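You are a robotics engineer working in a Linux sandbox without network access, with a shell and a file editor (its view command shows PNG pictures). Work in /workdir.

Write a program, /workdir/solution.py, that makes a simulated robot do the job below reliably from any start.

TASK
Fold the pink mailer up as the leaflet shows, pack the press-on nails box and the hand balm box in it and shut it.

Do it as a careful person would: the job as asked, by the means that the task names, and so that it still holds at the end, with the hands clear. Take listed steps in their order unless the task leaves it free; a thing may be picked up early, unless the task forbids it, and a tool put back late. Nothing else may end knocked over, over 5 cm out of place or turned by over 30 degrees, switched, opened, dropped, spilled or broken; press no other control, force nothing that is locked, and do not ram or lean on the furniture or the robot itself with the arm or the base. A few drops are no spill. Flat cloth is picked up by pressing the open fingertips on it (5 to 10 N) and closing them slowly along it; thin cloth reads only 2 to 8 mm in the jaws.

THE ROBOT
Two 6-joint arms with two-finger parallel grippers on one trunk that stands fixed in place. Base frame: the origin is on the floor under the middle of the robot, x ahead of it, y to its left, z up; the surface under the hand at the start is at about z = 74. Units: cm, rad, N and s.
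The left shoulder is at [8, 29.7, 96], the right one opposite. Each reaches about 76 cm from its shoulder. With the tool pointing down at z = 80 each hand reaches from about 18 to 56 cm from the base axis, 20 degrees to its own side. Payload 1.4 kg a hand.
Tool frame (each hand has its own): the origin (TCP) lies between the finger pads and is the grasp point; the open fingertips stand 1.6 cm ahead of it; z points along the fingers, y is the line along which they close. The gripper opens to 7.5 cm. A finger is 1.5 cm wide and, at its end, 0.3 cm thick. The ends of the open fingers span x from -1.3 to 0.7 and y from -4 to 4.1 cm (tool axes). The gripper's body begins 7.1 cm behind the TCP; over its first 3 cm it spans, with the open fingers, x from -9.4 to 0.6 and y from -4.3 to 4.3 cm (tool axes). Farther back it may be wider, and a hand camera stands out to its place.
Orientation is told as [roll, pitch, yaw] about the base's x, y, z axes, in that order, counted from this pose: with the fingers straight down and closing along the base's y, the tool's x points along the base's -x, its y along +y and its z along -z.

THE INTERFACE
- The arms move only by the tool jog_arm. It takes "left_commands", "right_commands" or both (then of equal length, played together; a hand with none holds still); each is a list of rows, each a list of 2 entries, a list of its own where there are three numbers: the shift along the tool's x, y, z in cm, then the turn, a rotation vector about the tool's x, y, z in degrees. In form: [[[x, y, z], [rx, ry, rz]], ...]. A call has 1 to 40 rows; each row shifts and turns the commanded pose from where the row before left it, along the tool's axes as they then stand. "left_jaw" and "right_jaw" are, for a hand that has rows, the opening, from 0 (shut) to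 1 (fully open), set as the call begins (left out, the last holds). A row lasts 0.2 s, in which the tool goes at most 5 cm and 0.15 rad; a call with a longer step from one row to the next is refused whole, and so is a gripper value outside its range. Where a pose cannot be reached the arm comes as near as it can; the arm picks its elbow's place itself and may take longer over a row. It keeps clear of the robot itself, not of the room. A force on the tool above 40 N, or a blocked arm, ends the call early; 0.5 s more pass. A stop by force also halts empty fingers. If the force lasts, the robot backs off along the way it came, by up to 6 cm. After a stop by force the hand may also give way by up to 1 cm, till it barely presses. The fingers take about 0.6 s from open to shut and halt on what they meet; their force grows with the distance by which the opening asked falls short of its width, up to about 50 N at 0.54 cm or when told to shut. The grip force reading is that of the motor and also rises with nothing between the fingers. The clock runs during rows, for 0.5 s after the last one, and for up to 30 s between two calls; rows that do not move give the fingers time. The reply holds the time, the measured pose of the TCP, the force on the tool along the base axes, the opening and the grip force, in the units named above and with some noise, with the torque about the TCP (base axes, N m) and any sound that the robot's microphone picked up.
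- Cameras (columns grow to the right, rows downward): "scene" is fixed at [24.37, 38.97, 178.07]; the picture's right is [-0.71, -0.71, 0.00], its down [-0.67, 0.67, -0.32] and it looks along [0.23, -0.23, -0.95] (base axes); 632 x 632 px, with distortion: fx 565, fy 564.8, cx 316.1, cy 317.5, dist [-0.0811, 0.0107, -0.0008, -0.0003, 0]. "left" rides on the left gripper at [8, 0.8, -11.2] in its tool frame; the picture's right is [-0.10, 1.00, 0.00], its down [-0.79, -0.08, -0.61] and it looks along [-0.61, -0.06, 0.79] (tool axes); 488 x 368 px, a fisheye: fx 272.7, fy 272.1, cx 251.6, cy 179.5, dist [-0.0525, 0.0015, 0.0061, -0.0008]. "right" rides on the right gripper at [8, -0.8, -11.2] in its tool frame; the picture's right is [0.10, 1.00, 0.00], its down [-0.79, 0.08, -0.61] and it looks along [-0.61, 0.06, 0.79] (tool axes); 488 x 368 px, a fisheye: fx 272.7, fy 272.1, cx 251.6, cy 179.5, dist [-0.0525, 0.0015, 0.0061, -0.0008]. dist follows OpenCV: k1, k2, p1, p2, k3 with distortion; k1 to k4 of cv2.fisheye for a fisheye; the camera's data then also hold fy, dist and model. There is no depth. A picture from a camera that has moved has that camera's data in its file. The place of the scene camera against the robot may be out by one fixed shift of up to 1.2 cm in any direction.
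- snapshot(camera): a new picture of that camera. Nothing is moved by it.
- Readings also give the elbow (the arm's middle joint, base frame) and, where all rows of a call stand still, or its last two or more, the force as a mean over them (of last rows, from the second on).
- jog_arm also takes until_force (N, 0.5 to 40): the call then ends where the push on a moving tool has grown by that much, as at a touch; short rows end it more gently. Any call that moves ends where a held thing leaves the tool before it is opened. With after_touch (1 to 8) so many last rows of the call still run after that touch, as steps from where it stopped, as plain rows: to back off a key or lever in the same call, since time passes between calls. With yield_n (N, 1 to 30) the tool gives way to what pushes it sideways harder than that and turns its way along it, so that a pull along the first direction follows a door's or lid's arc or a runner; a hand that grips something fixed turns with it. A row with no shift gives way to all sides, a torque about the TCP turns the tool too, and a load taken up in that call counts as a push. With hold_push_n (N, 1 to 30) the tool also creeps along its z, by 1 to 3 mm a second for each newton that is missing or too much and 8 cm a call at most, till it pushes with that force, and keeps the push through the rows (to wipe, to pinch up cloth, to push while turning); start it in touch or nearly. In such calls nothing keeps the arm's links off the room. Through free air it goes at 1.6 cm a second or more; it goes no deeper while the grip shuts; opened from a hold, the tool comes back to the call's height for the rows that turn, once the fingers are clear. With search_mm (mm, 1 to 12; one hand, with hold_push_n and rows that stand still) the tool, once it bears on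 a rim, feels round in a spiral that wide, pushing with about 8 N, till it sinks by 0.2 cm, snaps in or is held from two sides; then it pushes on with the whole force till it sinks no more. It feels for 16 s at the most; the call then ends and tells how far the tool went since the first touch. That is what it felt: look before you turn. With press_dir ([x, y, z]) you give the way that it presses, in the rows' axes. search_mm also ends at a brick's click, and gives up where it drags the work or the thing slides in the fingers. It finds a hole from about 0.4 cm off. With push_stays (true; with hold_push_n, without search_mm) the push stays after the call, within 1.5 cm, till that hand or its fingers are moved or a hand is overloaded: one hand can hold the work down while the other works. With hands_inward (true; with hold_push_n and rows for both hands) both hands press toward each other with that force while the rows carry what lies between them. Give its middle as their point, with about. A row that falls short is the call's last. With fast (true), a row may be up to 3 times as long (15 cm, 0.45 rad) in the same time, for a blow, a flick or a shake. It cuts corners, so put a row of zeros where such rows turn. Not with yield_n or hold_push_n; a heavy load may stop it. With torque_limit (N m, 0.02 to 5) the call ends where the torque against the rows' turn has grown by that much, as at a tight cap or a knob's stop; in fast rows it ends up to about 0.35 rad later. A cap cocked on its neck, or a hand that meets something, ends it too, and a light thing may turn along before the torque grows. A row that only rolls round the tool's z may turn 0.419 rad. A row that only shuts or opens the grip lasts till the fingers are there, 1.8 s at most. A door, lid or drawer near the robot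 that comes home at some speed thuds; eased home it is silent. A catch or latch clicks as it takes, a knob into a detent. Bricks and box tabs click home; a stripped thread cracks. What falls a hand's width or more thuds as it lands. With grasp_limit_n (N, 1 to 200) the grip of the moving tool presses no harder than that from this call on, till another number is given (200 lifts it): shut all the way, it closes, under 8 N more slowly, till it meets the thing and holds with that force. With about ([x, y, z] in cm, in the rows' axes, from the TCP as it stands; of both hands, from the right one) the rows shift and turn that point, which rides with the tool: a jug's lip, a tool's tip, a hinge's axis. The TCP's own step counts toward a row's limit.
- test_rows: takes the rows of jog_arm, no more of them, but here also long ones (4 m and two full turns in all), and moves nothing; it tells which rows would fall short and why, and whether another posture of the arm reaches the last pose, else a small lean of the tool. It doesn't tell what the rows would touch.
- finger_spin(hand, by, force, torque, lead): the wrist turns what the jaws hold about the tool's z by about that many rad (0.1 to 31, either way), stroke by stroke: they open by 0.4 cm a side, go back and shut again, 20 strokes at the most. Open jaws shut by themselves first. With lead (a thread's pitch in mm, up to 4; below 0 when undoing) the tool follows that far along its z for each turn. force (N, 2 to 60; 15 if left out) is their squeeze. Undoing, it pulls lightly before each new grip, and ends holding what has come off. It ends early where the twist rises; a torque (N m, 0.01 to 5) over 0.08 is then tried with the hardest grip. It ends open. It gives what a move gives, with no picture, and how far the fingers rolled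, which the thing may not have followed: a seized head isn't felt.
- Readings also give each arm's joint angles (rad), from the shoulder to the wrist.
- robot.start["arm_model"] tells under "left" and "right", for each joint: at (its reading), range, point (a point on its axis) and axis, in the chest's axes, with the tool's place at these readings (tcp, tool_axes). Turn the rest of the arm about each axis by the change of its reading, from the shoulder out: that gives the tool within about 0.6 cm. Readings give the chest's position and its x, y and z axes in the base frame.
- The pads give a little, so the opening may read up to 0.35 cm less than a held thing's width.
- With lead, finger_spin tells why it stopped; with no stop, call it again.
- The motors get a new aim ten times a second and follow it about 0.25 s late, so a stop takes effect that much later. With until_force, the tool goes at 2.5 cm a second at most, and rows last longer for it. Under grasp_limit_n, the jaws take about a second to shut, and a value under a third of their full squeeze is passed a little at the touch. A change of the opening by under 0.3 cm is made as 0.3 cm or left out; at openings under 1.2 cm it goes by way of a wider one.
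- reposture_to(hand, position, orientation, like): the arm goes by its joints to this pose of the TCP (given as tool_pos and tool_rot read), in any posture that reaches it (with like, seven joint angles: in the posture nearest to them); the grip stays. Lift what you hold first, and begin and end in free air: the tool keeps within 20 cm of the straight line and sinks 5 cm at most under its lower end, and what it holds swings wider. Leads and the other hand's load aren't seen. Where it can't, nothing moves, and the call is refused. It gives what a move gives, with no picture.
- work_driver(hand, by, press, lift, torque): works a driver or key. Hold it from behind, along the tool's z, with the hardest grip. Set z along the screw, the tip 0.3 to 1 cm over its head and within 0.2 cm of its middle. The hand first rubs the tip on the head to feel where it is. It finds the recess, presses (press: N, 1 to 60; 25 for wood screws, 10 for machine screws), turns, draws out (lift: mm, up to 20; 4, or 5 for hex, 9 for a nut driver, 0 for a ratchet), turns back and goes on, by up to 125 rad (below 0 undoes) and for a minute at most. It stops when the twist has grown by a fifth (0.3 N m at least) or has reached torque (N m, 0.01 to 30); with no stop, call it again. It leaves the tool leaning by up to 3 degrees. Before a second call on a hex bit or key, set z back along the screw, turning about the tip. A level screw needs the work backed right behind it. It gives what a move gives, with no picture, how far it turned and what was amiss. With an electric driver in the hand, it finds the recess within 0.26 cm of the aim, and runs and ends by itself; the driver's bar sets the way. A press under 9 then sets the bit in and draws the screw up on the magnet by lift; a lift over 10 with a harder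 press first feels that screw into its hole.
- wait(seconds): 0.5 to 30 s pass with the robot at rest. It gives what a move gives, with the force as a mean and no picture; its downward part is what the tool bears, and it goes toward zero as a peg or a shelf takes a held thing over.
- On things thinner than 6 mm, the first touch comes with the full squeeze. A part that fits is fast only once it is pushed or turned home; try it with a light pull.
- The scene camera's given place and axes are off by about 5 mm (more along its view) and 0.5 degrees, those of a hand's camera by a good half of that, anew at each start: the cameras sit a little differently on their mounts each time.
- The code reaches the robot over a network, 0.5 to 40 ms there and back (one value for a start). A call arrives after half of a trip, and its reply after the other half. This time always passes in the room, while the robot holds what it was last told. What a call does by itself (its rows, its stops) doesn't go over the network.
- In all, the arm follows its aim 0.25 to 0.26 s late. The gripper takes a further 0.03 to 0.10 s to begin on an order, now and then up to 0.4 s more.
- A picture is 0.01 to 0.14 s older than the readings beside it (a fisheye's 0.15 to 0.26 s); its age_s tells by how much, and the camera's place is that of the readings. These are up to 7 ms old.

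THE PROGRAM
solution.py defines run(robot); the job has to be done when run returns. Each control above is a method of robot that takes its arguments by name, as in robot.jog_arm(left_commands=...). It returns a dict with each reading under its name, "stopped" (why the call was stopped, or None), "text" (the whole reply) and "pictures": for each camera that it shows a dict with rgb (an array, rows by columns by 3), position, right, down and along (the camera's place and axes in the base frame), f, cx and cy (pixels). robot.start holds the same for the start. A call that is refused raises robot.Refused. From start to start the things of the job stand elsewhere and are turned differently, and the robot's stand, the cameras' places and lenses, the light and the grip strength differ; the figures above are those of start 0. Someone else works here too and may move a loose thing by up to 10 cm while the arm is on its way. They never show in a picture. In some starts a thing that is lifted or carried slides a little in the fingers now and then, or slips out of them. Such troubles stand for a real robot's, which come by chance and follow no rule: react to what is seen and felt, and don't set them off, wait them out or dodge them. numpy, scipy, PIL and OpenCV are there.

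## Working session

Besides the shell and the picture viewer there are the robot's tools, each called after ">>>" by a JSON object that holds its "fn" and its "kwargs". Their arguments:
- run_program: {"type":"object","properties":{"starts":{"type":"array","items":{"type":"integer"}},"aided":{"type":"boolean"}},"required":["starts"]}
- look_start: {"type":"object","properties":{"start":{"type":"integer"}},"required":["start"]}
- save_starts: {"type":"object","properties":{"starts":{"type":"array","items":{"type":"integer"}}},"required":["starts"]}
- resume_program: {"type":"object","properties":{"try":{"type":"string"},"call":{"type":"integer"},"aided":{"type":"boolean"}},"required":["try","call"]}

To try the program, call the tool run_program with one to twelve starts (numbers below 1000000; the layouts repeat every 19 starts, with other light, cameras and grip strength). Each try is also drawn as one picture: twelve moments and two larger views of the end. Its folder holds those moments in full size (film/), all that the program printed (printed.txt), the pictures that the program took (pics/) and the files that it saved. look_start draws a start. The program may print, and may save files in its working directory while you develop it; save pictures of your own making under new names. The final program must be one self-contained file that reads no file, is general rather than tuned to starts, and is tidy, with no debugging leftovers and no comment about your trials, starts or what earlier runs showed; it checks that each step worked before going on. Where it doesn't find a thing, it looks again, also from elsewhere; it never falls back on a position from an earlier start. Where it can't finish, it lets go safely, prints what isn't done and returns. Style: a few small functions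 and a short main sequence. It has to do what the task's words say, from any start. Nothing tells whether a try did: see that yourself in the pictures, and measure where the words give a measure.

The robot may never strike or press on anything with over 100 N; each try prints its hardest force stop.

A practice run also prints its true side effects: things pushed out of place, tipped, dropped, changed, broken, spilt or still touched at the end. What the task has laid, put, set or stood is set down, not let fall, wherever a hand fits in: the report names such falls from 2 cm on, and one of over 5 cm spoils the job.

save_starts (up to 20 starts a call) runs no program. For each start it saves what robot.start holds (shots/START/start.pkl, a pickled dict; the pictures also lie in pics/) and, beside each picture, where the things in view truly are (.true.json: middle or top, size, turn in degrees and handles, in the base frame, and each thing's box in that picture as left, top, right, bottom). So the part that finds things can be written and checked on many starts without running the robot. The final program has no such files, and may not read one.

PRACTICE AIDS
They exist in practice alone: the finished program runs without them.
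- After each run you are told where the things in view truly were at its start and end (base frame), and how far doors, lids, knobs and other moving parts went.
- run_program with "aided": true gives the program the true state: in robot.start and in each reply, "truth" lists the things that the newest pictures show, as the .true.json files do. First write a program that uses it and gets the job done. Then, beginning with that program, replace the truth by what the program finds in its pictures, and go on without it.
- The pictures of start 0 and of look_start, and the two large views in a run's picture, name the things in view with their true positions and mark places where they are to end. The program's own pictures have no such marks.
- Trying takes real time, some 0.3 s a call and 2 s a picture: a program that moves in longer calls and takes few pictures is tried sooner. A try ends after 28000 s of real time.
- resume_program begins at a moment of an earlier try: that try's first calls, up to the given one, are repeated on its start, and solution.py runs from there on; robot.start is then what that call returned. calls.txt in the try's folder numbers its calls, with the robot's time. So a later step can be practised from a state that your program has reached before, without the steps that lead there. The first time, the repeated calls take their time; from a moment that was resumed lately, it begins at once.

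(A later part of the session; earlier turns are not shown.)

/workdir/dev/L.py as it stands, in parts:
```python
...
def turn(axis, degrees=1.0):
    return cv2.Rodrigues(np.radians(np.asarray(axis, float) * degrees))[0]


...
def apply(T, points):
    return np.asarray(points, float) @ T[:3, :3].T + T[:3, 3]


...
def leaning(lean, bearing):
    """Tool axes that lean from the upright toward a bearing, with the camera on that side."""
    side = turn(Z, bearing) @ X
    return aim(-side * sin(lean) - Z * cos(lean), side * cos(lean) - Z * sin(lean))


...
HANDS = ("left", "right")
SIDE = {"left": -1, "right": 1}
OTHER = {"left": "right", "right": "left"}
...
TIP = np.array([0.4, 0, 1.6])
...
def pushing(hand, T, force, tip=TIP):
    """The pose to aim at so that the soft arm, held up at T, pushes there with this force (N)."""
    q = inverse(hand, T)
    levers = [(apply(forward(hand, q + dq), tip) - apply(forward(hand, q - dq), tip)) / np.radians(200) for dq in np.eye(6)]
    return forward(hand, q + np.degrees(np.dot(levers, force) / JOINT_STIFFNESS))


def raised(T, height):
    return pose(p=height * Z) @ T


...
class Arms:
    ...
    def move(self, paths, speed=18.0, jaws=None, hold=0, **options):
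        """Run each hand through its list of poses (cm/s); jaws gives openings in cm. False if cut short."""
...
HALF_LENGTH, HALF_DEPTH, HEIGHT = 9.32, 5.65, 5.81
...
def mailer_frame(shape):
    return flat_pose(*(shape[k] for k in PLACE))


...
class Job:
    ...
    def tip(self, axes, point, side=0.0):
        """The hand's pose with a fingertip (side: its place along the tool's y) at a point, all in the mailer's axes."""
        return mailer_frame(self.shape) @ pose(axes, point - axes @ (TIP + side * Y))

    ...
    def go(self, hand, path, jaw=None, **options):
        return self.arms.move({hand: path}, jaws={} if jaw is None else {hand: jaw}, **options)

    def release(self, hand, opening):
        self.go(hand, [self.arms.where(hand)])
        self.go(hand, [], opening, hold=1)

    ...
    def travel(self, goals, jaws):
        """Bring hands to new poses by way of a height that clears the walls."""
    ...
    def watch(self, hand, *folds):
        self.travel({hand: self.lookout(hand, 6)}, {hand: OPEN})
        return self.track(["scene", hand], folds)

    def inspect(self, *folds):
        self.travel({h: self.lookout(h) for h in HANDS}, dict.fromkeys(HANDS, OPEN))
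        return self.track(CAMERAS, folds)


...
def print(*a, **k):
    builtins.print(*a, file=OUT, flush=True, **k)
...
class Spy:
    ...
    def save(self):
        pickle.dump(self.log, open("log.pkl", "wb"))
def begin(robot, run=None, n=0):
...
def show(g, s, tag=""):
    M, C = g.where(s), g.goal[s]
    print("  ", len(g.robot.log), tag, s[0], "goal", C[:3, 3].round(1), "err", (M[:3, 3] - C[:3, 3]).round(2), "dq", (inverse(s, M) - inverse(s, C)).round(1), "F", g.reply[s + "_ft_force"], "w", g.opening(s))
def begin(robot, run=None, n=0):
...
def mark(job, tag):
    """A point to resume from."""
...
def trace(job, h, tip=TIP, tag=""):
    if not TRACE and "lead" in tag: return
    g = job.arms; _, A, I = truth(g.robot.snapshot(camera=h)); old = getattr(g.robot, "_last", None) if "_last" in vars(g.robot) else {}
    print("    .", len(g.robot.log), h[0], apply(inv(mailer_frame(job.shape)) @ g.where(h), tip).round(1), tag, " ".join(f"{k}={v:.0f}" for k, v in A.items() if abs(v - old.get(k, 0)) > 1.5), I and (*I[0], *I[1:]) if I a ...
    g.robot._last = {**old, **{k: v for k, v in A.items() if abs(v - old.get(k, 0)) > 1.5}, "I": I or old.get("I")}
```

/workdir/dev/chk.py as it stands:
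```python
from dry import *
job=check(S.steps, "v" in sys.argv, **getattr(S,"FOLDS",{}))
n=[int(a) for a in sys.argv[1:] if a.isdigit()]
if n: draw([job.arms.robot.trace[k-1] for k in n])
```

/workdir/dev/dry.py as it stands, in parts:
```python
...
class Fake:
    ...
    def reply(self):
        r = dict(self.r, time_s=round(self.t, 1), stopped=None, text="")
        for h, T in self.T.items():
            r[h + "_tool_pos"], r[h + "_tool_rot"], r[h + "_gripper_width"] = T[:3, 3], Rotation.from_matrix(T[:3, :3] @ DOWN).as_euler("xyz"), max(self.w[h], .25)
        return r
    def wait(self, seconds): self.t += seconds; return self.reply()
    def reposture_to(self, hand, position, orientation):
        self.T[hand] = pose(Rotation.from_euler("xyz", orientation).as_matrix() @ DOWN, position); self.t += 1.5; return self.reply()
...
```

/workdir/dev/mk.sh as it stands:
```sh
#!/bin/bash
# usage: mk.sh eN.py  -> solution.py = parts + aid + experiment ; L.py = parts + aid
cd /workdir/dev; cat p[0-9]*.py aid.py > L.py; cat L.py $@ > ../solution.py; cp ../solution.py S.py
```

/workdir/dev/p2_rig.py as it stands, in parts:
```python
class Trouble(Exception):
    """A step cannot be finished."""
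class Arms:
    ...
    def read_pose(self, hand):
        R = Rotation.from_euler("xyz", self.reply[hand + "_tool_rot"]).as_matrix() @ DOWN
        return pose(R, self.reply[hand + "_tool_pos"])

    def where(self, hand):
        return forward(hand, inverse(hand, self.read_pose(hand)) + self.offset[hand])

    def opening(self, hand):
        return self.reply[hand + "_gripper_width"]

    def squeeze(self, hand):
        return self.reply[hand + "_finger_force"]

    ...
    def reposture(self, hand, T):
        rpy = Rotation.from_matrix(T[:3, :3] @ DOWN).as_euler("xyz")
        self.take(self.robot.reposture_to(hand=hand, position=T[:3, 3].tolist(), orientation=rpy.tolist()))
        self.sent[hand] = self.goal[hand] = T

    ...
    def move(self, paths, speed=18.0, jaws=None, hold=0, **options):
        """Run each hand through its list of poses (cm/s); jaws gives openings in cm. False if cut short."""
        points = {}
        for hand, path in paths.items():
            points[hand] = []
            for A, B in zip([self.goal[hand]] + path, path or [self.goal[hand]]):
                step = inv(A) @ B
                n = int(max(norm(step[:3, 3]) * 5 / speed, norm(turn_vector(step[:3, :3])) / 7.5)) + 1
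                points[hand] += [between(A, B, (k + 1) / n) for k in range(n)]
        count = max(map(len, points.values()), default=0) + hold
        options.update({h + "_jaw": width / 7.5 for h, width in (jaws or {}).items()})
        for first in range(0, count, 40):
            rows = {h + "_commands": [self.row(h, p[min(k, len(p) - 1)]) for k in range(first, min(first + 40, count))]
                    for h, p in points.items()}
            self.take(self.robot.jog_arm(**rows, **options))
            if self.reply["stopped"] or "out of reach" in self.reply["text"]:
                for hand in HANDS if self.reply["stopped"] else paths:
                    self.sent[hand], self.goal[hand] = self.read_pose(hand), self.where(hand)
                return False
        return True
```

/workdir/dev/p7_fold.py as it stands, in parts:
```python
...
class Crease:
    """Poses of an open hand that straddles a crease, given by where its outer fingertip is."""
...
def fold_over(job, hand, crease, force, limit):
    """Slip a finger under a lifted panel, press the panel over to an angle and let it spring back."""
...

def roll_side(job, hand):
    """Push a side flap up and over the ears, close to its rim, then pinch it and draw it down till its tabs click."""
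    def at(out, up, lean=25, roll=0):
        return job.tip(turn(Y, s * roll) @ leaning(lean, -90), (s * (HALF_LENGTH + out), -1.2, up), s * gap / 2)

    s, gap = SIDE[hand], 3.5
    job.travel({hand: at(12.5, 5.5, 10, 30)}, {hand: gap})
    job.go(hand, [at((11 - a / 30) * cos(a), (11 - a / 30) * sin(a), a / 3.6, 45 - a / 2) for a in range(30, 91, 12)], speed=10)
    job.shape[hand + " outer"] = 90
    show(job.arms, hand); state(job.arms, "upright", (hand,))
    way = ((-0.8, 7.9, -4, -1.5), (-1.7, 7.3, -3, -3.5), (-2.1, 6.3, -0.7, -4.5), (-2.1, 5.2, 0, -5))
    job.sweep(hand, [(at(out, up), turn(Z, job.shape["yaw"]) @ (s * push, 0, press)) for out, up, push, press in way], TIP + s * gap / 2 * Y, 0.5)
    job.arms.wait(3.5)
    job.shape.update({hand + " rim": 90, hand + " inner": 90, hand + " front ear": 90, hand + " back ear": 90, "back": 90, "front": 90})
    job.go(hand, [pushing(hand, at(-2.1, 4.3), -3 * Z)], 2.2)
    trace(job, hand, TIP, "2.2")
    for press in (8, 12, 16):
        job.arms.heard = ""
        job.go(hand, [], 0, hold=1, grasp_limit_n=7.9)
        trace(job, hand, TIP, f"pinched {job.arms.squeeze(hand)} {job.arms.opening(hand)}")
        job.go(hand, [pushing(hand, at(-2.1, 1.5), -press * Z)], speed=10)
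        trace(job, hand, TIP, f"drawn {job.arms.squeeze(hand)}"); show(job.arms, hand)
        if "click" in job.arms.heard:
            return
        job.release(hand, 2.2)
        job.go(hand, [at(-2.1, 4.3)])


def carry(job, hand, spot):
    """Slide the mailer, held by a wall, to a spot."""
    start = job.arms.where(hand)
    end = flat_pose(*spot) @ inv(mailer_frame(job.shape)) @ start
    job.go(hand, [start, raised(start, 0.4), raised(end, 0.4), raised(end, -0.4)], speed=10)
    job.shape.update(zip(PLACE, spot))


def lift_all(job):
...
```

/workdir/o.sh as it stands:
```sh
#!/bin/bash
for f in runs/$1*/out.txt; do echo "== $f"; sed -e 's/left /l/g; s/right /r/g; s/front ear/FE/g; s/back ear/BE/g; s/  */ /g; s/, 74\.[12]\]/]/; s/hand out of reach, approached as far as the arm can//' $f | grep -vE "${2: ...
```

```bash
cd /workdir; ./o.sh 041 "^'" 200
```

```text
== runs/041_start0/out.txt
0.8399014778325123
@@ 240 t=296.7 side | est 34.3 17.0 -79.3 LB=98 B=87 | true ([34.9, 17.4], -79.0, 0) F=89 B=89 Rt=1 Ri=13 Li=18 LF=100 LB=89 lid=-1
 . 245 r [19.3 0.1 2.8] lead=[0. 0. 0.] miss=[-0. -0.3 -0. ] LB=89 Ri=20 LF=100 Rt=5 Ro=6 B=89 Li=18 RF=100 RB=100 (35.0, 17.4, 74.2, -79.0, 0)
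 . 247 r [18.2 -0.2 5.8] lead=[-0. -0.2 -0. ] miss=[0.2 0.1 0.3] Ri=25 Rt=9 Ro=16 (34.9, 17.4, 74.2, -79.0, 0)
 . 249 r [13.8 -0.1 9.8] lead=[ 0.1 -0.1 0.1] miss=[0. 0.3 0. ] Ri=30 Rt=12 Ro=43 
 . 251 r [ 7.5 0.2 11. ] lead=[0.1 0.1 0.2] miss=[-0.2 -0.2 -0.4] Ri=27 Rt=10 Ro=80 (34.9, 17.5, 74.2, -79.0, 0)
 . 253 r [ 7.3 0.2 10.9] lead=[ 0. -0.1 -0.1] miss=[-0.1 -0.4 -0.3] Ro=82 (34.9, 17.5, 74.1, -79.0, 0)
 258 r goal [34.8 5.9 83.6] err [ 0.41 -0.2 0.21] dq [-0.2 -0.6 0.7 -1. 1.1 -0.2] F [-3.0, -5.0, 0.6] w 3.52
## 259 t=318.1 upr([34.8, 17.5], -80.0, 0) B=89 Ro=80 Rt=6 Ri=20 RF=100 LF=100 RB=100 LB=90
 . 261 r [ 7.3 -1.1 8.1] lead=[0. 0. 0.] miss=[ 0.1 -1.2 -0.2] LB=91 Rt=13 Ro=91 (34.7, 17.6, 74.1, -81.0, 0)
 . 263 r [ 7.7 -1. 8.2] lead=[ 0.1 -0.8 -0.1] miss=[ 0. -0.9 -0.3] Ri=24 Rt=9 
 . 265 r [ 7.9 -1.2 7.7] lead=[ 0.1 -1.4 -0.4] miss=[-0.1 0.3 -0.4] 
 . 267 r [ 8.1 -1.1 7.3] lead=[-0. -1.2 -0.7] miss=[-0.2 0.4 -0. ] 
 . 269 r [ 8.5 -1.1 6.7] lead=[-0.1 -0.9 -0.7] miss=[-0.3 1.2 -0.4] Rt=5 Ri=16 
 . 271 r [ 8.4 -1.1 6.7] lead=[-0.4 -0. -1. ] miss=[-0.3 1.1 -0.4] 
 . 273 r [ 9.2 -1.6 3.8] lead=[-0.6 0.8 -1.3] miss=[0. 2. 1.4] Rt=11 RF=102 Ri=18 (34.6, 17.8, 74.1, -81.0, 0)
 . 275 r [ 8.9 -1.9 3.9] lead=[-0.5 2.2 -0.3] miss=[0.4 1.8 1.3] LB=94 RB=102 (34.4, 18.1, 74.1, -82.0, 0)
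 . 278 r [10.4 -2. 3.2] 2.2 Rt=6 
 . 280 r [10.3 -2. 3.2] pinched 39.0 0.0 Ro=89 RF=100 RB=100 
 . 282 r [10.6 -2.8 0.3] drawn 38.3 Ro=91 Rt=14 Ri=28 
 282 r goal [32.6 5.8 74.3] err [0.7 0.35 1.57] dq [-0.4 -1.9 -0.4 0.5 0.1 -0.6] F [-1.9, -4.1, 8.3] w 0.0
 . 287 r [ 9.4 -1.1 4.4] pinched 29.1 0.0 Rt=5 Ro=89 Ri=18 Rw=-2 (34.3, 18.3, 74.1, -83.0, 0)
 . 289 r [10.8 -3.3 0.1] drawn 29.4 Ro=91 Rt=8 Ri=21 
 289 r goal [31.7 4.6 73. ] err [1.22 1.21 2.68] dq [-0.1 -3.1 -1.1 0.5 0.8 -0.2] F [-1.7, -3.0, 12.5] w 0.0
 . 294 r [ 9.7 -1.2 4.3] pinched 34.4 0.0 LB=95 Rt=5 Ro=88 Ri=18 (34.2, 18.3, 74.1, -83.0, 0)
 . 296 r [11.2 -3.9 0. ] drawn 34.6 
 296 r goal [30.7 3.5 71.9] err [1.7 1.95 3.79] dq [-0. -4.5 -1.6 0.7 0.9 0. ] F [-3.0, -4.5, 16.9] w 0.0
@@ 299 t=348.9 rolled | est 34.3 17.0 -79.3 RF=90 Rt=90 RB=90 Ri=90 B=90 | true ([34.2, 18.3], -83.0, 0) B=89 Ro=90 Rt=5 Ri=19 Li=18 RF=100 LF=100 RB=100 LB=95 lid=-1
 300 r goal [34.8 7.7 80. ] err [-0.42 -0.57 -0.49] dq [0.3 0.4 0.3 1.2 1.2 1.9] F [-2.4, -3.9, 0.0] w 2.18
 . 301 r [ 9.8 -1.4 3.9] Ro=90 
0.8212290502793296
@@ 313 t=360.8 side | est 33.7 22.1 -87.4 Ri=90 Rt=90 Ro=90 RB=90 RF=90 | true ([34.5, 22.2], -87.0, 0) Ro=51 Rt=3 Ri=16 Li=18 RF=100 LF=100 RB=100 LB=101 Rw=-1
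 . 318 l [-19.2 -0.1 3.1] lead=[0. 0. 0.] miss=[ 0.1 0.4 -0.3] Rt=3 Ri=16 Ro=51 LB=101 (35.4, 21.3, 77.6, -85.0, 38)
 . 320 l [-18. -0. 6.1] lead=[ 0.1 0.3 -0.2] miss=[-0. 0.1 -0. ] Rw=0 (35.9, 20.1, 78.3, -83.0, 41)
 . 322 l [-14. 0.2 9.8] lead=[ 0.1 0.4 -0.3] miss=[-0.2 -0.5 0.1] Li=30 Lt=6 Lo=6 Ro=60 F=89 (35.6, 18.7, 79.0, -81.0, 40)
 . 324 l [-7.6 -0. 10.6] lead=[-0.1 -0. -0.2] miss=[0. 0.1 0. ] Lt=4 Li=26 Rt=8 Ro=72 Ri=24 B=44 (37.0, 17.3, 80.4, -86.0, 41)
 . 326 l [-7.5 -0.1 10.5] lead=[-0.1 0. -0.2] miss=[0.1 0.1 0. ] 
 331 l goal [31.7 33.1 83.6] err [0.11 0.11 0.27] dq [-0.2 -0.2 -0.5 0.7 -0.1 -0.4] F [3.4, 2.1, 0.1] w 3.5
## 332 t=382.1 upr([38.0, 20.8, 78.0], -91.0, 43) F=89 Ro=51 Rt=3 Lt=1 Ri=15 Li=20 RF=99 LF=99 RB=100 LB=100 Rw=1
 . 334 l [-6.9 -1.8 8. ] lead=[0. 0. 0.] miss=[ 0.5 1.7 -0.1] Lo=0 Rt=3 Ri=15 Lt=1 Ro=51 Li=20 (38.0, 20.8, 78.0, -91.0, 43)
 . 336 l [-8. -1.6 7.6] lead=[ 0.4 1.2 -0.1] miss=[0.4 0.6 0.3] 
 . 338 l [-8. -1.7 7. ] lead=[0.6 1.6 0.1] miss=[ 0.5 -0.3 0.3] 
 . 340 l [-7.7 -1.5 7. ] lead=[1. 1.3 0.4] miss=[ 0.3 -0.1 0.3] 
 . 342 l [-8.4 -1.5 6.1] lead=[1.2 1.3 0.6] miss=[ 0.4 -1.1 0.2] 
 . 344 l [-7.5 -1.5 6. ] lead=[1.5 0.5 0.7] miss=[ 0.3 -0.3 0.3] 
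 . 346 l [-7.6 -1.3 5.2] lead=[1.7 0.3 0.9] miss=[ 0.1 -0.4 -0. ] (38.3, 20.8, 77.8, -93.0, 40)
 . 349 l [-9. -2.4 3.7] 2.2 (38.5, 20.8, 78.0, -93.0, 43)
 . 351 l [-8.9 -2.5 3.6] pinched 0.0 0.0 
!! call 352 None [('l', "row 1 (row 1: the arm would meet the robot's body; short by 1.0 cm and 0.017 rad)")]
 . 353 l [-8.9 -3. 2.8] drawn 0.1 
 353 l goal [30.2 30.9 78.5] err [0. 0. 0.] dq [0. 0. 0. 0. 0. 0.] F [-1.2, 1.4, 1.8] w 0.0
!! call 354 None [('l', "row 1 (row 1: the arm would meet the robot's body; short by 0.6 cm and 0.017 rad)")]
!! call 355 None [('l', "row 1 (row 1: the arm would meet the robot's body; short by 0.6 cm and 0.017 rad)")]
 . 358 l [-8.9 -0.8 4.4] pinched 0.1 0.0 (38.5, 20.9, 78.0, -93.0, 43)
!! call 359 None [('l', "row 2 (row 2: the arm would meet the robot's body; short by 2.1 cm and 0.052 rad)")]
 . 360 l [-8.9 -2.9 2.5] drawn 0.0 
 360 l goal [30.3 30.9 78.2] err [0. 0. 0.] dq [0. 0. 0. 0. 0. 0.] F [-1.1, -0.2, 2.6] w 0.0
!! call 361 None [('l', "row 1 (row 1: the arm would meet the robot's body; short by 0.6 cm and 0.017 rad)")]
!! call 362 None [('l', "row 1 (row 1: the arm would meet the robot's body; short by 0.6 cm and 0.017 rad)")]
 . 365 l [-8.8 -1. 4.5] pinched 0.0 0.0 
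!! call 366 None [('l', "row 2 (row 2: the arm would meet the robot's body; short by 1.8 cm and 0.052 rad)")]
 . 367 l [-8.9 -2.7 2.9] drawn 0.1 
 367 l goal [30.4 30.8 78.5] err [0. 0. 0.] dq [0. 0. 0. 0. 0. 0.] F [0.7, 0.7, 2.4] w 0.0
!! call 368 None [('l', "row 1 (row 1: the arm would meet the robot's body; short by 0.6 cm and 0.017 rad)")]
!! call 369 None [('l', "row 1 (row 1: the arm would meet the robot's body; short by 0.6 cm and 0.017 rad)")]
@@ 370 t=409.2 rolled | est 33.7 22.1 -87.4 Lo=90 LF=90 Rt=90 Ri=90 Ro=90 Lt=90 Li=90 RF=90 RB=90 LB=90 B=90 | true ([38.5, 20.9, 78.0], -93.0, 43) F=89 B=43 Ro=51 Rt=3 Lt=1 Ri=15 Li=20 RF=99 LF=99 RB
 371 l goal [32.3 31.3 80. ] err [-0.51 -0.37 -0.15] dq [ 0. 0.1 -0.1 1.3 0.2 5.3] F [-0.6, -0.5, 0.0] w 2.2
 . 372 l [-8.9 -1.2 4.3] 
0.3150943396226415
@@ 382 t=418.7 tray | est 40.0 21.2 -94.4 RF=90 Rt=90 Ro=90 Ri=90 Li=90 Lt=90 LF=90 Lo=90 RB=90 LB=90 B=75 | true ([38.5, 20.9, 78.0], -94.0, 43) F=89 B=43 Ro=52 Rt=3 Lt=1 Ri=15 Li=20 RF=99 LF=99 RB=1
```

```bash
cd /workdir/dev
python3 - <<'E'
s=open('p7_fold.py').read()
a=s.index('def roll_side'); b=s.index('def carry')
s=s[:a]+'''def roll_side(job, hand):
    """Push a side flap upright, then roll the hand about its outer fingertip so that the inner one breaks the rim's crease."""
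    def at(out, up, roll, lean=35):
        return job.tip(turn(Y, s * roll) @ leaning(lean, -90), (s * (HALF_LENGTH + out), 0.5, up), -s * gap / 2)

    s, gap = SIDE[hand], 2.6
    job.travel({hand: at(14, 4, 45, 10)}, {hand: gap})
    job.go(hand, [at(7, 5, 50, 20), at(2, 5.3, 50)], speed=10)
    job.shape[hand + " outer"] = 90
    for roll, push, press in ((50, 4, 0), (50, 7, 2), (35, 6, 3.5), (18, 4.5, 4.5), (0, 3, 5)):
        job.go(hand, [job.push(hand, at(0, 5.3, roll), (-s * push, 0, -press))], speed=10)
        trace(job, hand, TIP - s * gap / 2 * Y, f"{roll}")
    job.arms.wait(3.5)
    job.shape.update({hand + " rim": 90, hand + " inner": 90, hand + " front ear": 90, hand + " back ear": 90, "back": 90, "front": 90})
    job.go(hand, [job.push(hand, at(0.5, 4.2, 0), (0, 0, -3))], 2.2)
    trace(job, hand, TIP, "2.2")


def seat_tabs(job, hand):
    """Pinch a rolled side and draw it down until its tabs click into their slots."""
    for grip, press in ((7.9, 8), (7.9, 12), (15, 18), (15, 22)):
        middle = apply(inv(mailer_frame(job.shape)) @ job.arms.where(hand), TIP)[0]
        high = job.tip(leaning(22, -90), (middle, -1.8, 4.2))
        job.arms.heard = ""
        job.go(hand, [high])
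        job.go(hand, [], 0, hold=1, grasp_limit_n=grip)
        trace(job, hand, TIP, f"pinched {job.arms.squeeze(hand)} {job.arms.opening(hand)}")
        job.go(hand, [pushing(hand, raised(job.arms.where(hand), -2.7), -press * Z)], speed=10)
        trace(job, hand, TIP, f"drawn {job.arms.squeeze(hand)}"); show(job.arms, hand)
        if "click" in job.arms.heard:
            return
        job.release(hand, 2)
    raise Trouble(f"the {hand} wall's tabs would not click home")


'''+s[b:]
open('p7_fold.py','w').write(s)
s=open('p2_rig.py').read()
s=s.replace('''                for hand in HANDS if self.reply["stopped"] else paths:
                    self.sent[hand], self.goal[hand] = self.read_pose(hand), self.where(hand)
                return False
        return True
''','''                self.rest(HANDS if self.reply["stopped"] else paths)
                return False
        return True

    def rest(self, hands):
        """After a call that was cut short, aim the hands at where they are."""
        stopped = self.reply["stopped"]
        for hand in hands:
            if not stopped:
                self.reposture(hand, self.read_pose(hand))
            self.sent[hand], self.goal[hand] = self.read_pose(hand), self.where(hand)
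''')
open('p2_rig.py','w').write(s)
E
cat > e9.py <<'E'


TRACE = False
FOLDS = dict(front=90, back=88, left_front_ear=100, right_front_ear=100, left_back_ear=90, right_back_ear=100, left_inner=14, right_inner=14)
def steps(job):
    for hand in HANDS[::-1]:
        job.go(OTHER[hand], [pushing(OTHER[hand], job.arms.where(OTHER[hand]), -9 * Z)], 0, grasp_limit_n=200)
        print(job.watch(hand, "back")); mark(job, "side")
        fold_over(job, hand, Crease(job, hand + " outer", (21.4 * SIDE[hand], 0), -Y, (10, 28), 35, 4), 1, 100); mark(job, "flap")
        roll_side(job, hand); mark(job, "rolled")
        seat_tabs(job, hand)
        job.go(hand, [job.arms.where(hand)], 0, grasp_limit_n=200)
        job.release(OTHER[hand], 3.5)
        if hand == "right":
            job.watch("left", "back")
            carry(job, "right", (37, 15, -90))
    job.release("left", 3.5)
    print(job.inspect("back")); mark(job, "tray")


def run(robot):
    job = begin(robot, "038_start0", 236)
    try:
        steps(job)
    finally:
        job.arms.robot.save()
E
sed -i 's/stopped=None, text="")/stopped=None, text="click")/' dry.py
./mk.sh e9.py; python3 chk.py
```

```text
#71 steps:7(1) R>right rim:fing=0.3d0
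#86 steps:11>carry:4(1) R>right rim:fing=0.3d4 R>lid:fing=5.4a5 R>lid:body=4.0a6 R>right wing:fing=2.4d3 R>right wing:body=2.2b6 R>right back ear:fing=-0.1d2
#88 steps:2(2) R>right rim:fing=0.3d0
#124 steps:4>fold_over:9(2) R>right rim:fing=0.3d6
#138 steps:5>roll_side:10(2) R>right rim:fing=0.3d0
#149 steps:5>roll_side:14(2) R>right rim:fing=0.3d0
#157 steps:7(2) L>left rim:fing=0.3d0
#159 steps:8>release:1(2) R>right rim:fing=0.3d0
#162 steps:12>release:1(1) L>left rim:fing=0.3d0
time 82
```

>>> {"fn": "resume_program", "kwargs": {"try": "038_start0", "call": 236, "aided": true}}

```text
start 0: the program crashed; ended at 356 s after 60 calls; force stops 0; side effects: order box left back ear is still touched; order box right side is still touched; order box right inner is still touched; order box right dust is still touched; picture: runs/042_start0/film.png
truly, at the start (base frame, cm): pink mailer middle [34.7, 26.0, 74.1], turned -59.0 degrees; press-on nails box middle [57.0, -14.2, 75.6], turned 16.0 degrees; pink mailer inside top [35.0, 26.2, 74.3], turned -59.0 degrees; hand balm box middle [54.5, -5.2, 75.6], turned 16.0 degrees; guest towel middle [28.6, -39.0, 76.1], its own corners [[24.2, -34.2, 74.3], [30.2, -40.5, 74.6], [36.5, -49.0, 74.6], [33.8, -28.4, 74.5]], 35% lying open; pink mailer front wall middle [27.3, 21.7, 74.1], turned to 0.0 degrees (shut 90.0, open 0.0); pink mailer back wall middle [42.1, 30.4, 74.1], turned to -0.0 degrees (shut 90.0, open 0.0); pink mailer right outer wall middle [40.9, 15.5, 74.1], turned to -0.0 degrees (shut 90.0, open 0.0); pink mailer right front ear middle [33.3, 11.8, 74.1], turned to -0.0 degrees (shut 90.0, open 0.0); pink mailer right back ear middle [47.8, 20.4, 74.1], turned to 0.0 degrees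 (shut 90.0, open 0.0); pink mailer left outer wall middle [28.4, 36.6, 74.1], turned to -0.0 degrees (shut 90.0, open 0.0); pink mailer right wall top middle [42.6, 12.7, 74.1], turned to 0.0 degrees (shut 90.0, open 0.0); pink mailer left front ear middle [21.6, 31.6, 74.1], turned to -0.0 degrees (shut 90.0, open 0.0); pink mailer left back ear middle [36.1, 40.2, 74.1], turned to 0.0 degrees (shut 90.0, open 0.0); pink mailer left wall top middle [26.8, 39.3, 74.1], turned to 0.0 degrees (shut 90.0, open 0.0); pink mailer right inner wall middle [44.2, 10.0, 74.1], turned to 0.0 degrees (shut 90.0, open 0.0)
truly, at the end (base frame, cm): pink mailer middle [34.1, 17.9, 74.2], turned -84.0 degrees; press-on nails box middle [57.0, -14.2, 75.6], turned 16.0 degrees; pink mailer inside top [34.5, 18.0, 74.3], turned -84.0 degrees; hand balm box middle [54.5, -5.2, 75.6], turned 16.0 degrees; pink mailer right wall top middle [35.1, 9.0, 79.9], turned to 98.6 degrees (shut 90.0, open 0.0); pink mailer left back ear middle [36.4, 27.0, 77.0], turned to 94.3 degrees (shut 90.0, open 0.0); pink mailer right inner wall middle [34.9, 10.4, 77.2], turned to 59.9 degrees (shut 90.0, open 0.0); pink mailer right outer wall middle [35.1, 8.7, 77.1], turned to 90.2 degrees (shut 90.0, open 0.0); pink mailer right front ear middle [31.9, 8.7, 76.9], turned to 90.0 degrees (shut 90.0, open 0.0); pink mailer right back ear middle [38.3, 9.4, 77.0], turned to 89.9 degrees (shut 90.0, open 0.0); pink mailer left outer wall middle [32.8, 30.1, 74.2], turned to 0.5 degrees (shut 90.0, open 0.0); pink mailer left front ear middle [30.0, 26.1, 76.9], turned to 99.7 degrees (shut 90.0, open 0.0); pink mailer left wall top middle [32.4, 33.3, 74.2], turned to -0.5 degrees (shut 90.0, open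 0.0); pink mailer left lid wing middle [39.3, 28.9, 85.5], turned to -0.0 degrees (shut 90.0, open 0.0); pink mailer back wall middle [39.8, 18.6, 77.1], turned to 88.3 degrees (shut 90.0, open 0.0); pink mailer right lid wing middle [41.6, 8.4, 85.5], turned to -2.4 degrees (shut 90.0, open 0.0)
truly, parts that move: pink mailer front wall turns from 90 (shut) to 0 (open) degrees: 0 at the start, 0 to 89.3 on the way, 89.3 at the end; pink mailer back wall turns from 90 (shut) to 0 (open) degrees: -0 at the start, -0 to 89 on the way, 88.3 at the end; pink mailer right outer wall turns from 90 (shut) to 0 (open) degrees: -0 at the start, -0 to 90.7 on the way, 90.2 at the end; pink mailer right front ear turns from 90 (shut) to 0 (open) degrees: -0 at the start, -0 to 100 on the way, 90 at the end; pink mailer right back ear turns from 90 (shut) to 0 (open) degrees: 0 at the start, 0 to 100.2 on the way, 89.9 at the end; pink mailer left outer wall turns from 90 (shut) to 0 (open) degrees: -0 at the start, -0 to 0.7 on the way, 0.5 at the end; pink mailer right wall top turns from 90 (shut) to 0 (open) degrees: 0 at the start, 0 to 99.1 on the way, 98.6 at the end; pink mailer left front ear turns from 90 (shut) to 0 (open) degrees: -0 at the start, -0 to 99.8 on the way, 99.7 at the end
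Traceback (most recent call last):
  File "solution.py", line 1005, in run
    steps(job)
    ~~~~~^^^^^
  File "solution.py", line 992, in steps
    seat_tabs(job, hand)
    ~~~~~~~~~^^^^^^^^^^^
  File "solution.py", line 830, in seat_tabs
    raise Trouble(f"the {hand} wall's tabs would not click home")
<run_path>.Trouble: the right wall's tabs would not click home
```

```bash
cd /workdir; ./o.sh 042 "^'" 200
```

```text
== runs/042_start0/out.txt
!! call 237 None [('l', "row 1 (row 1: the arm would meet the robot's body; short by 1.5 cm and 0.052 rad)")]
0.8463476070528967
@@ 242 t=298.5 side | est 34.3 17.0 -79.2 LB=98 B=87 | true ([35.0, 17.4], -79.0, 0) F=89 B=89 Rt=1 Ri=13 Li=18 LF=100 LB=89 lid=-1
@@ 252 t=315.1 flap | est 34.3 17.0 -79.2 LB=98 B=87 Ro=52 | true ([35.0, 17.4], -79.0, 0) F=89 B=89 Rt=1 Ri=13 Li=18 LF=100 LB=89 lid=-1
 . 257 r [8.6 0.4 6. ] 50 LB=92 Rt=12 Ri=26 Ro=91 LF=100 RB=100 RF=100 B=89 Li=18 (34.7, 18.0, 74.2, -81.0, 0)
 . 259 r [ 8. -0.3 6. ] 50 LB=95 Rt=14 Ri=29 (34.3, 18.3, 74.2, -83.0, 0)
 . 261 r [ 7.8 -0.2 5.9] 35 Rt=34 Ri=32 
 . 263 r [ 7.7 -0.2 5.6] 18 Rt=60 
 . 265 r [ 7.8 -0. 5.1] 0 Rt=92 
 . 268 r [7.1 0.3 4.7] 2.2 Rt=99 Ri=41 RB=95 RF=95 (34.3, 18.2, 74.2, -83.0, 0)
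@@ 268 t=330.1 rolled | est 34.3 17.0 -79.2 Rt=90 Ri=90 B=90 | true ([34.3, 18.2], -83.0, 0) B=89 Ro=90 Rt=99 Ri=41 Li=18 RF=95 LF=100 RB=95 LB=95
 . 271 r [ 7. -0.3 4.9] pinched 5.2 1.92 Rw=-3 (34.2, 18.1, 74.1, -83.0, 0)
 . 273 r [ 7.3 -0.2 3.8] drawn 10.4 Ri=59 RB=93 RF=94 (34.2, 18.0, 74.1, -83.0, 0)
 273 r goal [33.1 7.8 74.8] err [2. 1.96 4.65] dq [-0.2 -4.6 -2.1 0.2 1.5 0.4] F [-3.5, -2.2, 17.1] w 1.72
 . 278 r [ 7.2 -0.6 4.4] pinched 9.4 1.68 Ri=61 RB=90 RF=90 (34.1, 18.0, 74.2, -84.0, 0)
 . 280 r [ 7.3 -0.7 3.5] drawn 11.4 (34.1, 18.0, 74.1, -84.0, 0)
 280 r goal [32. 6.5 73. ] err [2.66 3.2 6.13] dq [-0.1 -6.4 -2.4 -0.7 1.3 0.8] F [-2.3, -3.8, 20.8] w 1.76
 . 285 r [ 7.2 -1.1 4.5] pinched 8.9 1.72 (34.1, 17.9, 74.2, -84.0, 0)
 . 287 r [ 7.3 -1.3 3.3] drawn 17.3 (34.0, 17.9, 74.1, -84.0, 0)
 287 r goal [30.3 4.7 71.3] err [3.78 4.82 7.57] dq [-0.1 -8.1 -3.5 -1.9 1.7 1.1] F [-4.8, -4.9, 26.4] w 1.76
 . 292 r [ 7.3 -1.3 4.4] pinched 9.6 1.72 (34.0, 17.9, 74.2, -84.0, 0)
 . 294 r [ 7.5 -1.8 2.4] drawn 17.5 (34.0, 17.9, 74.1, -84.0, 0)
 294 r goal [29.2 3.5 70.2] err [4.39 5.85 7.88] dq [ 0.1 -8.6 -3.9 -3.1 2.1 1.6] F [-3.8, -3.1, 27.6] w 1.88
```

```bash
cd /workdir/dev
python3 - <<'E'
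s=open('p7_fold.py').read()
s=s.replace('''        job.go(hand, [high])
''','''        job.go(hand, [high])
        job.go(hand, [], 0, hold=1, grasp_limit_n=200)
        trace(job, hand, TIP, f"full {job.arms.squeeze(hand)} {job.arms.opening(hand)}")
        job.release(hand, 1.6)
        trace(job, hand, TIP, f"off {job.arms.squeeze(hand)} {job.arms.opening(hand)}")
''')
s=s.replace("((50, 4, 0), (50, 7, 2), (35, 6, 3.5), (18, 4.5, 4.5), (0, 3, 5))","((50, 4, 1.5), (35, 4.5, 3.5), (18, 4, 4.5), (0, 3, 5))")
open('p7_fold.py','w').write(s)
E
cat > e9.py <<'E'


TRACE = False
FOLDS = dict(front=90, back=88, left_front_ear=100, right_front_ear=100, left_back_ear=90, right_back_ear=100, left_inner=14, right_inner=14)
def steps(job):
    for hand in HANDS[::-1]:
        if hand == "left":
            job.go(OTHER[hand], [pushing(OTHER[hand], job.arms.where(OTHER[hand]), -9 * Z)], 0, grasp_limit_n=200)
            print(job.watch(hand, "back")); mark(job, "side")
            fold_over(job, hand, Crease(job, hand + " outer", (21.4 * SIDE[hand], 0), -Y, (10, 28), 35, 4), 1, 100); mark(job, "flap")
            roll_side(job, hand); mark(job, "rolled")
        seat_tabs(job, hand)
        job.go(hand, [job.arms.where(hand)], 0, grasp_limit_n=200)
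        job.release(OTHER[hand], 3.5)
        if hand == "right":
            job.watch("left", "back")
            carry(job, "right", (37, 15, -90))
    job.release("left", 3.5)
    print(job.inspect("back")); mark(job, "tray")


def run(robot):
    job = begin(robot, "042_start0", 268)
    try:
        steps(job)
    except Trouble as e:
        print("TROUBLE", e)
    finally:
        job.arms.robot.save()
E
./mk.sh e9.py
```

```text
(no output)
```

>>> {"fn": "resume_program", "kwargs": {"try": "042_start0", "call": 268, "aided": true}}

```text
start 0: the program ran to its end; ended at 370 s after 48 calls; force stops 0; side effects: order box left back ear is still touched; order box right side is still touched; order box right inner is still touched; order box lid is still touched; picture: runs/043_start0/film.png
truly, at the start (base frame, cm): pink mailer middle [34.7, 26.0, 74.1], turned -59.0 degrees; press-on nails box middle [57.0, -14.2, 75.6], turned 16.0 degrees; pink mailer inside top [35.0, 26.2, 74.3], turned -59.0 degrees; hand balm box middle [54.5, -5.2, 75.6], turned 16.0 degrees; guest towel middle [28.6, -39.0, 76.1], its own corners [[24.2, -34.2, 74.3], [30.2, -40.5, 74.6], [36.5, -49.0, 74.6], [33.8, -28.4, 74.5]], 35% lying open; pink mailer front wall middle [27.3, 21.7, 74.1], turned to 0.0 degrees (shut 90.0, open 0.0); pink mailer back wall middle [42.1, 30.4, 74.1], turned to -0.0 degrees (shut 90.0, open 0.0); pink mailer right outer wall middle [40.9, 15.5, 74.1], turned to -0.0 degrees (shut 90.0, open 0.0); pink mailer right front ear middle [33.3, 11.8, 74.1], turned to -0.0 degrees (shut 90.0, open 0.0); pink mailer right back ear middle [47.8, 20.4, 74.1], turned to 0.0 degrees (shut 90.0, open 0.0); pink mailer left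 outer wall middle [28.4, 36.6, 74.1], turned to -0.0 degrees (shut 90.0, open 0.0); pink mailer right wall top middle [42.6, 12.7, 74.1], turned to 0.0 degrees (shut 90.0, open 0.0); pink mailer left front ear middle [21.6, 31.6, 74.1], turned to -0.0 degrees (shut 90.0, open 0.0); pink mailer left back ear middle [36.1, 40.2, 74.1], turned to 0.0 degrees (shut 90.0, open 0.0); pink mailer left wall top middle [26.8, 39.3, 74.1], turned to 0.0 degrees (shut 90.0, open 0.0); pink mailer right inner wall middle [44.2, 10.0, 74.1], turned to 0.0 degrees (shut 90.0, open 0.0)
truly, at the end (base frame, cm): pink mailer middle [34.4, 17.9, 74.2], turned -82.0 degrees; press-on nails box middle [57.0, -14.2, 75.6], turned 16.0 degrees; pink mailer inside top [34.7, 18.0, 74.3], turned -82.0 degrees; hand balm box middle [54.5, -5.2, 75.6], turned 16.0 degrees; pink mailer right wall top middle [35.6, 9.0, 79.9], turned to 95.0 degrees (shut 90.0, open 0.0); pink mailer left back ear middle [36.4, 27.1, 77.0], turned to 93.2 degrees (shut 90.0, open 0.0); pink mailer right inner wall middle [35.4, 10.6, 77.3], turned to 58.8 degrees (shut 90.0, open 0.0); pink mailer right outer wall middle [35.6, 8.6, 77.1], turned to 89.4 degrees (shut 90.0, open 0.0); pink mailer right back ear middle [38.8, 9.4, 77.0], turned to 89.5 degrees (shut 90.0, open 0.0); pink mailer right front ear middle [32.4, 8.5, 76.9], turned to 89.5 degrees (shut 90.0, open 0.0); pink mailer left outer wall middle [32.7, 30.0, 74.2], turned to 0.4 degrees (shut 90.0, open 0.0); pink mailer left front ear middle [30.0, 26.0, 76.9], turned to 99.7 degrees (shut 90.0, open 0.0); pink mailer left wall top middle [32.3, 33.3, 74.2], turned to -0.5 degrees (shut 90.0, open 0.0); pink mailer left lid wing middle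 [39.2, 29.0, 85.5], turned to -0.0 degrees (shut 90.0, open 0.0); pink mailer right lid wing middle [42.0, 8.5, 85.5], turned to -1.5 degrees (shut 90.0, open 0.0); pink mailer back wall middle [40.0, 18.7, 77.1], turned to 88.3 degrees (shut 90.0, open 0.0)
truly, parts that move: pink mailer front wall turns from 90 (shut) to 0 (open) degrees: 0 at the start, 0 to 89.3 on the way, 89.3 at the end; pink mailer back wall turns from 90 (shut) to 0 (open) degrees: -0 at the start, -0 to 89 on the way, 88.3 at the end; pink mailer right outer wall turns from 90 (shut) to 0 (open) degrees: -0 at the start, -0 to 90.7 on the way, 89.4 at the end; pink mailer right front ear turns from 90 (shut) to 0 (open) degrees: -0 at the start, -0 to 100 on the way, 89.5 at the end; pink mailer right back ear turns from 90 (shut) to 0 (open) degrees: 0 at the start, 0 to 100.2 on the way, 89.5 at the end; pink mailer left outer wall turns from 90 (shut) to 0 (open) degrees: -0 at the start, -0 to 0.7 on the way, 0.4 at the end; pink mailer right wall top turns from 90 (shut) to 0 (open) degrees: 0 at the start, 0 to 99.4 on the way, 95 at the end; pink mailer left front ear turns from 90 (shut) to 0 (open) degrees: -0 at the start, -0 to 99.8 on the way, 99.7 at the end
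```

```bash
cd /workdir; ./o.sh 043 "^'" 200
```

```text
== runs/043_start0/out.txt
 . 271 r [ 7.2 -0.3 5. ] full 44.6 1.26 Rt=98 LB=95 Ro=90 Ri=61 RB=93 RF=93 LF=100 Rw=-2 B=89 (34.1, 18.1, 74.1, -83.0, 0)
 . 274 r [ 7.3 -0. 5.2] off 3.6 1.64 Ri=49 RB=90 RF=90 (34.3, 18.1, 74.2, -83.0, 0)
 . 276 r [ 7.4 -0. 5.2] pinched 7.1 1.38 Ri=57 
 . 278 r [ 7.4 -0. 4.4] drawn 11.4 Rt=99 Ri=58 
 278 r goal [33.5 7.6 75.1] err [1.79 2.14 4.96] dq [-0. -5.2 -1.7 -0.1 0.9 0.1] F [-0.8, 0.5, 17.9] w 1.46
 . 283 r [ 7.2 -0.5 5. ] full 50.0 1.28 Rt=89 Ri=73 (34.2, 18.0, 74.2, -83.0, 0)
 . 286 r [ 7.3 -0.1 5.2] off 3.0 1.64 Rt=91 Ri=58 (34.3, 18.0, 74.2, -82.0, 0)
 . 288 r [ 7.4 -0.1 5.2] pinched 4.2 1.52 Rt=93 
 . 290 r [ 7.4 -0.3 4.2] drawn 10.6 Rt=99 Ri=59 
 290 r goal [32.5 6.3 73.7] err [2.6 3.26 6.12] dq [-0. -6.2 -2.8 -0.8 1. 0.1] F [-4.0, -2.8, 19.9] w 1.5
 . 295 r [ 7.3 -0.6 4.8] full 46.0 1.4 Rt=94 Ri=66 (34.3, 17.9, 74.2, -83.0, 0)
 . 298 r [ 7.4 -0.3 5.1] off 4.0 1.46 LB=93 Ri=61 (34.4, 17.9, 74.2, -82.0, 0)
 . 300 r [ 7.5 -0.3 5.1] pinched 13.9 1.32 Rt=96 Ri=64 
 . 302 r [ 7.8 -0.7 3.8] drawn 17.2 Rt=98 Ri=61 
 302 r goal [30.9 4.4 71.7] err [3.84 4.77 7.73] dq [-0. -8.1 -3.7 -1.9 1.8 0.5] F [-3.5, -3.8, 26.3] w 1.4
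 . 307 r [ 7.3 -0.8 4.9] full 50.0 1.32 Rt=93 Ri=67 (34.3, 18.0, 74.2, -83.0, 0)
 . 310 r [ 7.4 -0.6 5. ] off 1.8 1.64 Ri=61 (34.3, 18.0, 74.1, -83.0, 0)
 . 312 r [ 7.4 -0.6 5. ] pinched 11.7 1.36 Rt=96 Ri=64 (34.3, 18.0, 74.2, -83.0, 0)
 . 314 r [ 7.7 -1.2 3.2] drawn 18.6 Rt=98 Ri=62 (34.3, 18.0, 74.2, -82.0, 0)
 314 r goal [29.6 3.2 70.6] err [4.63 5.97 8.23] dq [-0. -8.9 -4.1 -3.5 1.8 0.7] F [-2.5, -3.0, 28.1] w 1.52
TROUBLE the rwall's tabs would not click home
```

```bash
cd /workdir/dev
python3 - <<'E'
s=open('p7_fold.py').read()
a=s.index('def roll_side'); b=s.index('def carry')
s=s[:a]+'''def roll_side(job, hand):
    """Push a side flap upright, then roll the hand about its outer fingertip so that the inner one breaks the rim's crease."""
    def at(out, up, roll, lean=33):
        return job.tip(turn(Y, s * roll) @ leaning(lean, -90), (s * (HALF_LENGTH + out), -0.4, up), -s * gap / 2)

    s, gap, other = SIDE[hand], 2.6, OTHER[hand]
    holding = job.arms.where(other)
    job.travel({hand: at(14, 4, 45, 10)}, {hand: gap})
    job.go(hand, [at(7, 5, 50, 20), at(2, 5.1, 50)], speed=10)
    job.shape[hand + " outer"] = 90
    for roll, push, press in ((50, 4, 1.5), (35, 4.5, 3.5), (18, 4, 4.5), (0, 3, 5.5)):
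        job.arms.move({hand: [job.push(hand, at(0, 5.1, roll), (-s * push, 0, -press))], other: [job.push(other, holding, (s * push, 0, -4))]}, 10)
        trace(job, hand, TIP - s * gap / 2 * Y, f"{roll}")
    job.arms.wait(3.5)
    job.shape.update({hand + " rim": 90, hand + " inner": 90, hand + " front ear": 90, hand + " back ear": 90, "back": 90, "front": 90})
    job.arms.move({hand: [pushing(hand, at(0.6, 3, 0), -3 * Z)], other: [pushing(other, holding, -4 * Z)]}, 10, {hand: 3.6})
    trace(job, hand, TIP, "3.6")


def seat_tabs(job, hand):
    """Pinch a rolled side flat near its foot, then draw it down in a light grip until its tabs click into their slots."""
    for grip, press in ((7.9, 8), (7.9, 12), (15, 16), (15, 20)):
        middle = apply(inv(mailer_frame(job.shape)) @ job.arms.where(hand), TIP)[0]
        low = job.tip(leaning(26, -90), (middle, -2, 1.8))
        job.arms.heard = ""
        job.go(hand, [pushing(hand, low, -2 * Z)], 3.6)
        job.go(hand, [], 0, hold=1, grasp_limit_n=200)
        trace(job, hand, TIP, f"full {job.arms.squeeze(hand)} {job.arms.opening(hand)}")
        if "click" not in job.arms.heard:
            job.release(hand, 1.8)
            job.go(hand, [raised(job.arms.where(hand), 1.5)])
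            trace(job, hand, TIP, f"off {job.arms.squeeze(hand)} {job.arms.opening(hand)}")
            job.go(hand, [], 0, hold=1, grasp_limit_n=grip)
            trace(job, hand, TIP, f"pinched {job.arms.squeeze(hand)} {job.arms.opening(hand)}")
            job.go(hand, [pushing(hand, raised(job.arms.where(hand), -2.5), -press * Z)], speed=10)
            trace(job, hand, TIP, f"drawn {job.arms.squeeze(hand)}"); show(job.arms, hand)
        if "click" in job.arms.heard:
            return
        job.release(hand, 2)
    raise Trouble(f"the {hand} wall's tabs would not click home")


'''+s[b:]
open('p7_fold.py','w').write(s)
E
./mk.sh e9.py; python3 chk.py | grep -v "^#[0-9]* [^ ]* .>[a-z]* rim:fing=[^ ]*$"
```

```text
#6 steps:7>seat_tabs:6(1) R>right front ear:fing=1.1d6 plate=1.7b
#8 steps:7>seat_tabs:7(1) plate=1.7b
#24 steps:12>carry:4(1) R>right wing:fing=0.4b3
#77 steps:6>roll_side:11(1) L>left inner:fing=2.8d0
#94 steps:9>release:2(2) R>right front ear:fing=1.5d1
#100 steps:14>inspect:1>travel:6(1) R>right front ear:fing=1.5d0
time 51
```

>>> {"fn": "resume_program", "kwargs": {"try": "042_start0", "call": 268, "aided": true}}

```text
start 0: the program ran to its end; ended at 400 s after 71 calls; force stops 0; side effects: none; picture: runs/044_start0/film.png
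truly, at the start (base frame, cm): pink mailer middle [34.7, 26.0, 74.1], turned -59.0 degrees; press-on nails box middle [57.0, -14.2, 75.6], turned 16.0 degrees; pink mailer inside top [35.0, 26.2, 74.3], turned -59.0 degrees; hand balm box middle [54.5, -5.2, 75.6], turned 16.0 degrees; guest towel middle [28.6, -39.0, 76.1], its own corners [[24.2, -34.2, 74.3], [30.2, -40.5, 74.6], [36.5, -49.0, 74.6], [33.8, -28.4, 74.5]], 35% lying open; pink mailer front wall middle [27.3, 21.7, 74.1], turned to 0.0 degrees (shut 90.0, open 0.0); pink mailer back wall middle [42.1, 30.4, 74.1], turned to -0.0 degrees (shut 90.0, open 0.0); pink mailer right outer wall middle [40.9, 15.5, 74.1], turned to -0.0 degrees (shut 90.0, open 0.0); pink mailer right front ear middle [33.3, 11.8, 74.1], turned to -0.0 degrees (shut 90.0, open 0.0); pink mailer right back ear middle [47.8, 20.4, 74.1], turned to 0.0 degrees (shut 90.0, open 0.0); pink mailer left outer wall middle [28.4, 36.6, 74.1], turned to -0.0 degrees (shut 90.0, open 0.0); pink mailer right wall top middle [42.6, 12.7, 74.1], turned to 0.0 degrees (shut 90.0, open 0.0); pink mailer left front ear middle [21.6, 31.6, 74.1], turned to -0.0 degrees (shut 90.0, open 0.0); pink mailer left back ear middle [36.1, 40.2, 74.1], turned to 0.0 degrees (shut 90.0, open 0.0); pink mailer left wall top middle [26.8, 39.3, 74.1], turned to 0.0 degrees (shut 90.0, open 0.0); pink mailer right inner wall middle [44.2, 10.0, 74.1], turned to 0.0 degrees (shut 90.0, open 0.0)
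truly, at the end (base frame, cm): pink mailer middle [38.0, 14.3, 74.1], turned -90.0 degrees; press-on nails box middle [57.0, -14.2, 75.6], turned 16.0 degrees; pink mailer inside top [38.4, 14.3, 74.3], turned -90.0 degrees; hand balm box middle [54.5, -5.2, 75.6], turned 16.0 degrees; pink mailer right wall top middle [38.0, 5.3, 80.0], turned to 81.6 degrees (shut 90.0, open 0.0); pink mailer right lid wing middle [43.9, 4.0, 85.5], turned to -0.4 degrees (shut 90.0, open 0.0); pink mailer left wall top middle [38.0, 23.3, 80.0], turned to 82.1 degrees (shut 90.0, open 0.0); pink mailer left lid wing middle [43.9, 24.6, 85.5], turned to -0.0 degrees (shut 90.0, open 0.0); pink mailer right outer wall middle [38.0, 5.0, 77.1], turned to 89.6 degrees (shut 90.0, open 0.0); pink mailer right inner wall middle [38.0, 5.7, 77.2], turned to 97.6 degrees (shut 90.0, open 0.0); pink mailer left outer wall middle [38.0, 23.7, 77.1], turned to 89.6 degrees (shut 90.0, open 0.0); pink mailer left inner wall middle [38.0, 23.0, 77.2], turned to 97.1 degrees (shut 90.0, open 0.0); pink mailer front wall middle [32.3, 14.3, 77.0], turned to 89.1 degrees (shut 90.0, open 0.0); pink mailer lid middle [43.9, 14.3, 85.4], turned to -0.3 degrees (shut 90.0, open 0.0); pink mailer tuck flap middle [44.1, 14.3, 93.5], turned to -0.8 degrees (shut 90.0, open 0.0); pink mailer back wall middle [43.7, 14.3, 77.1], turned to 89.0 degrees (shut 90.0, open 0.0)
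truly, parts that move: pink mailer front wall turns from 90 (shut) to 0 (open) degrees: 0 at the start, 0 to 89.5 on the way, 89.1 at the end; pink mailer back wall turns from 90 (shut) to 0 (open) degrees: -0 at the start, -0 to 89 on the way, 89 at the end; pink mailer right outer wall turns from 90 (shut) to 0 (open) degrees: -0 at the start, -0 to 90.5 on the way, 89.6 at the end; pink mailer right front ear turns from 90 (shut) to 0 (open) degrees: -0 at the start, -0 to 95.1 on the way, 89.8 at the end; pink mailer right back ear turns from 90 (shut) to 0 (open) degrees: 0 at the start, 0 to 0 on the way, 0 at the end; pink mailer left outer wall turns from 90 (shut) to 0 (open) degrees: -0 at the start, -0 to 91.1 on the way, 89.6 at the end; pink mailer right wall top turns from 90 (shut) to 0 (open) degrees: 0 at the start, 0 to 99.1 on the way, 81.6 at the end; pink mailer left front ear turns from 90 (shut) to 0 (open) degrees: -0 at the start, -0 to 109.1 on the way, 89.6 at the end
```

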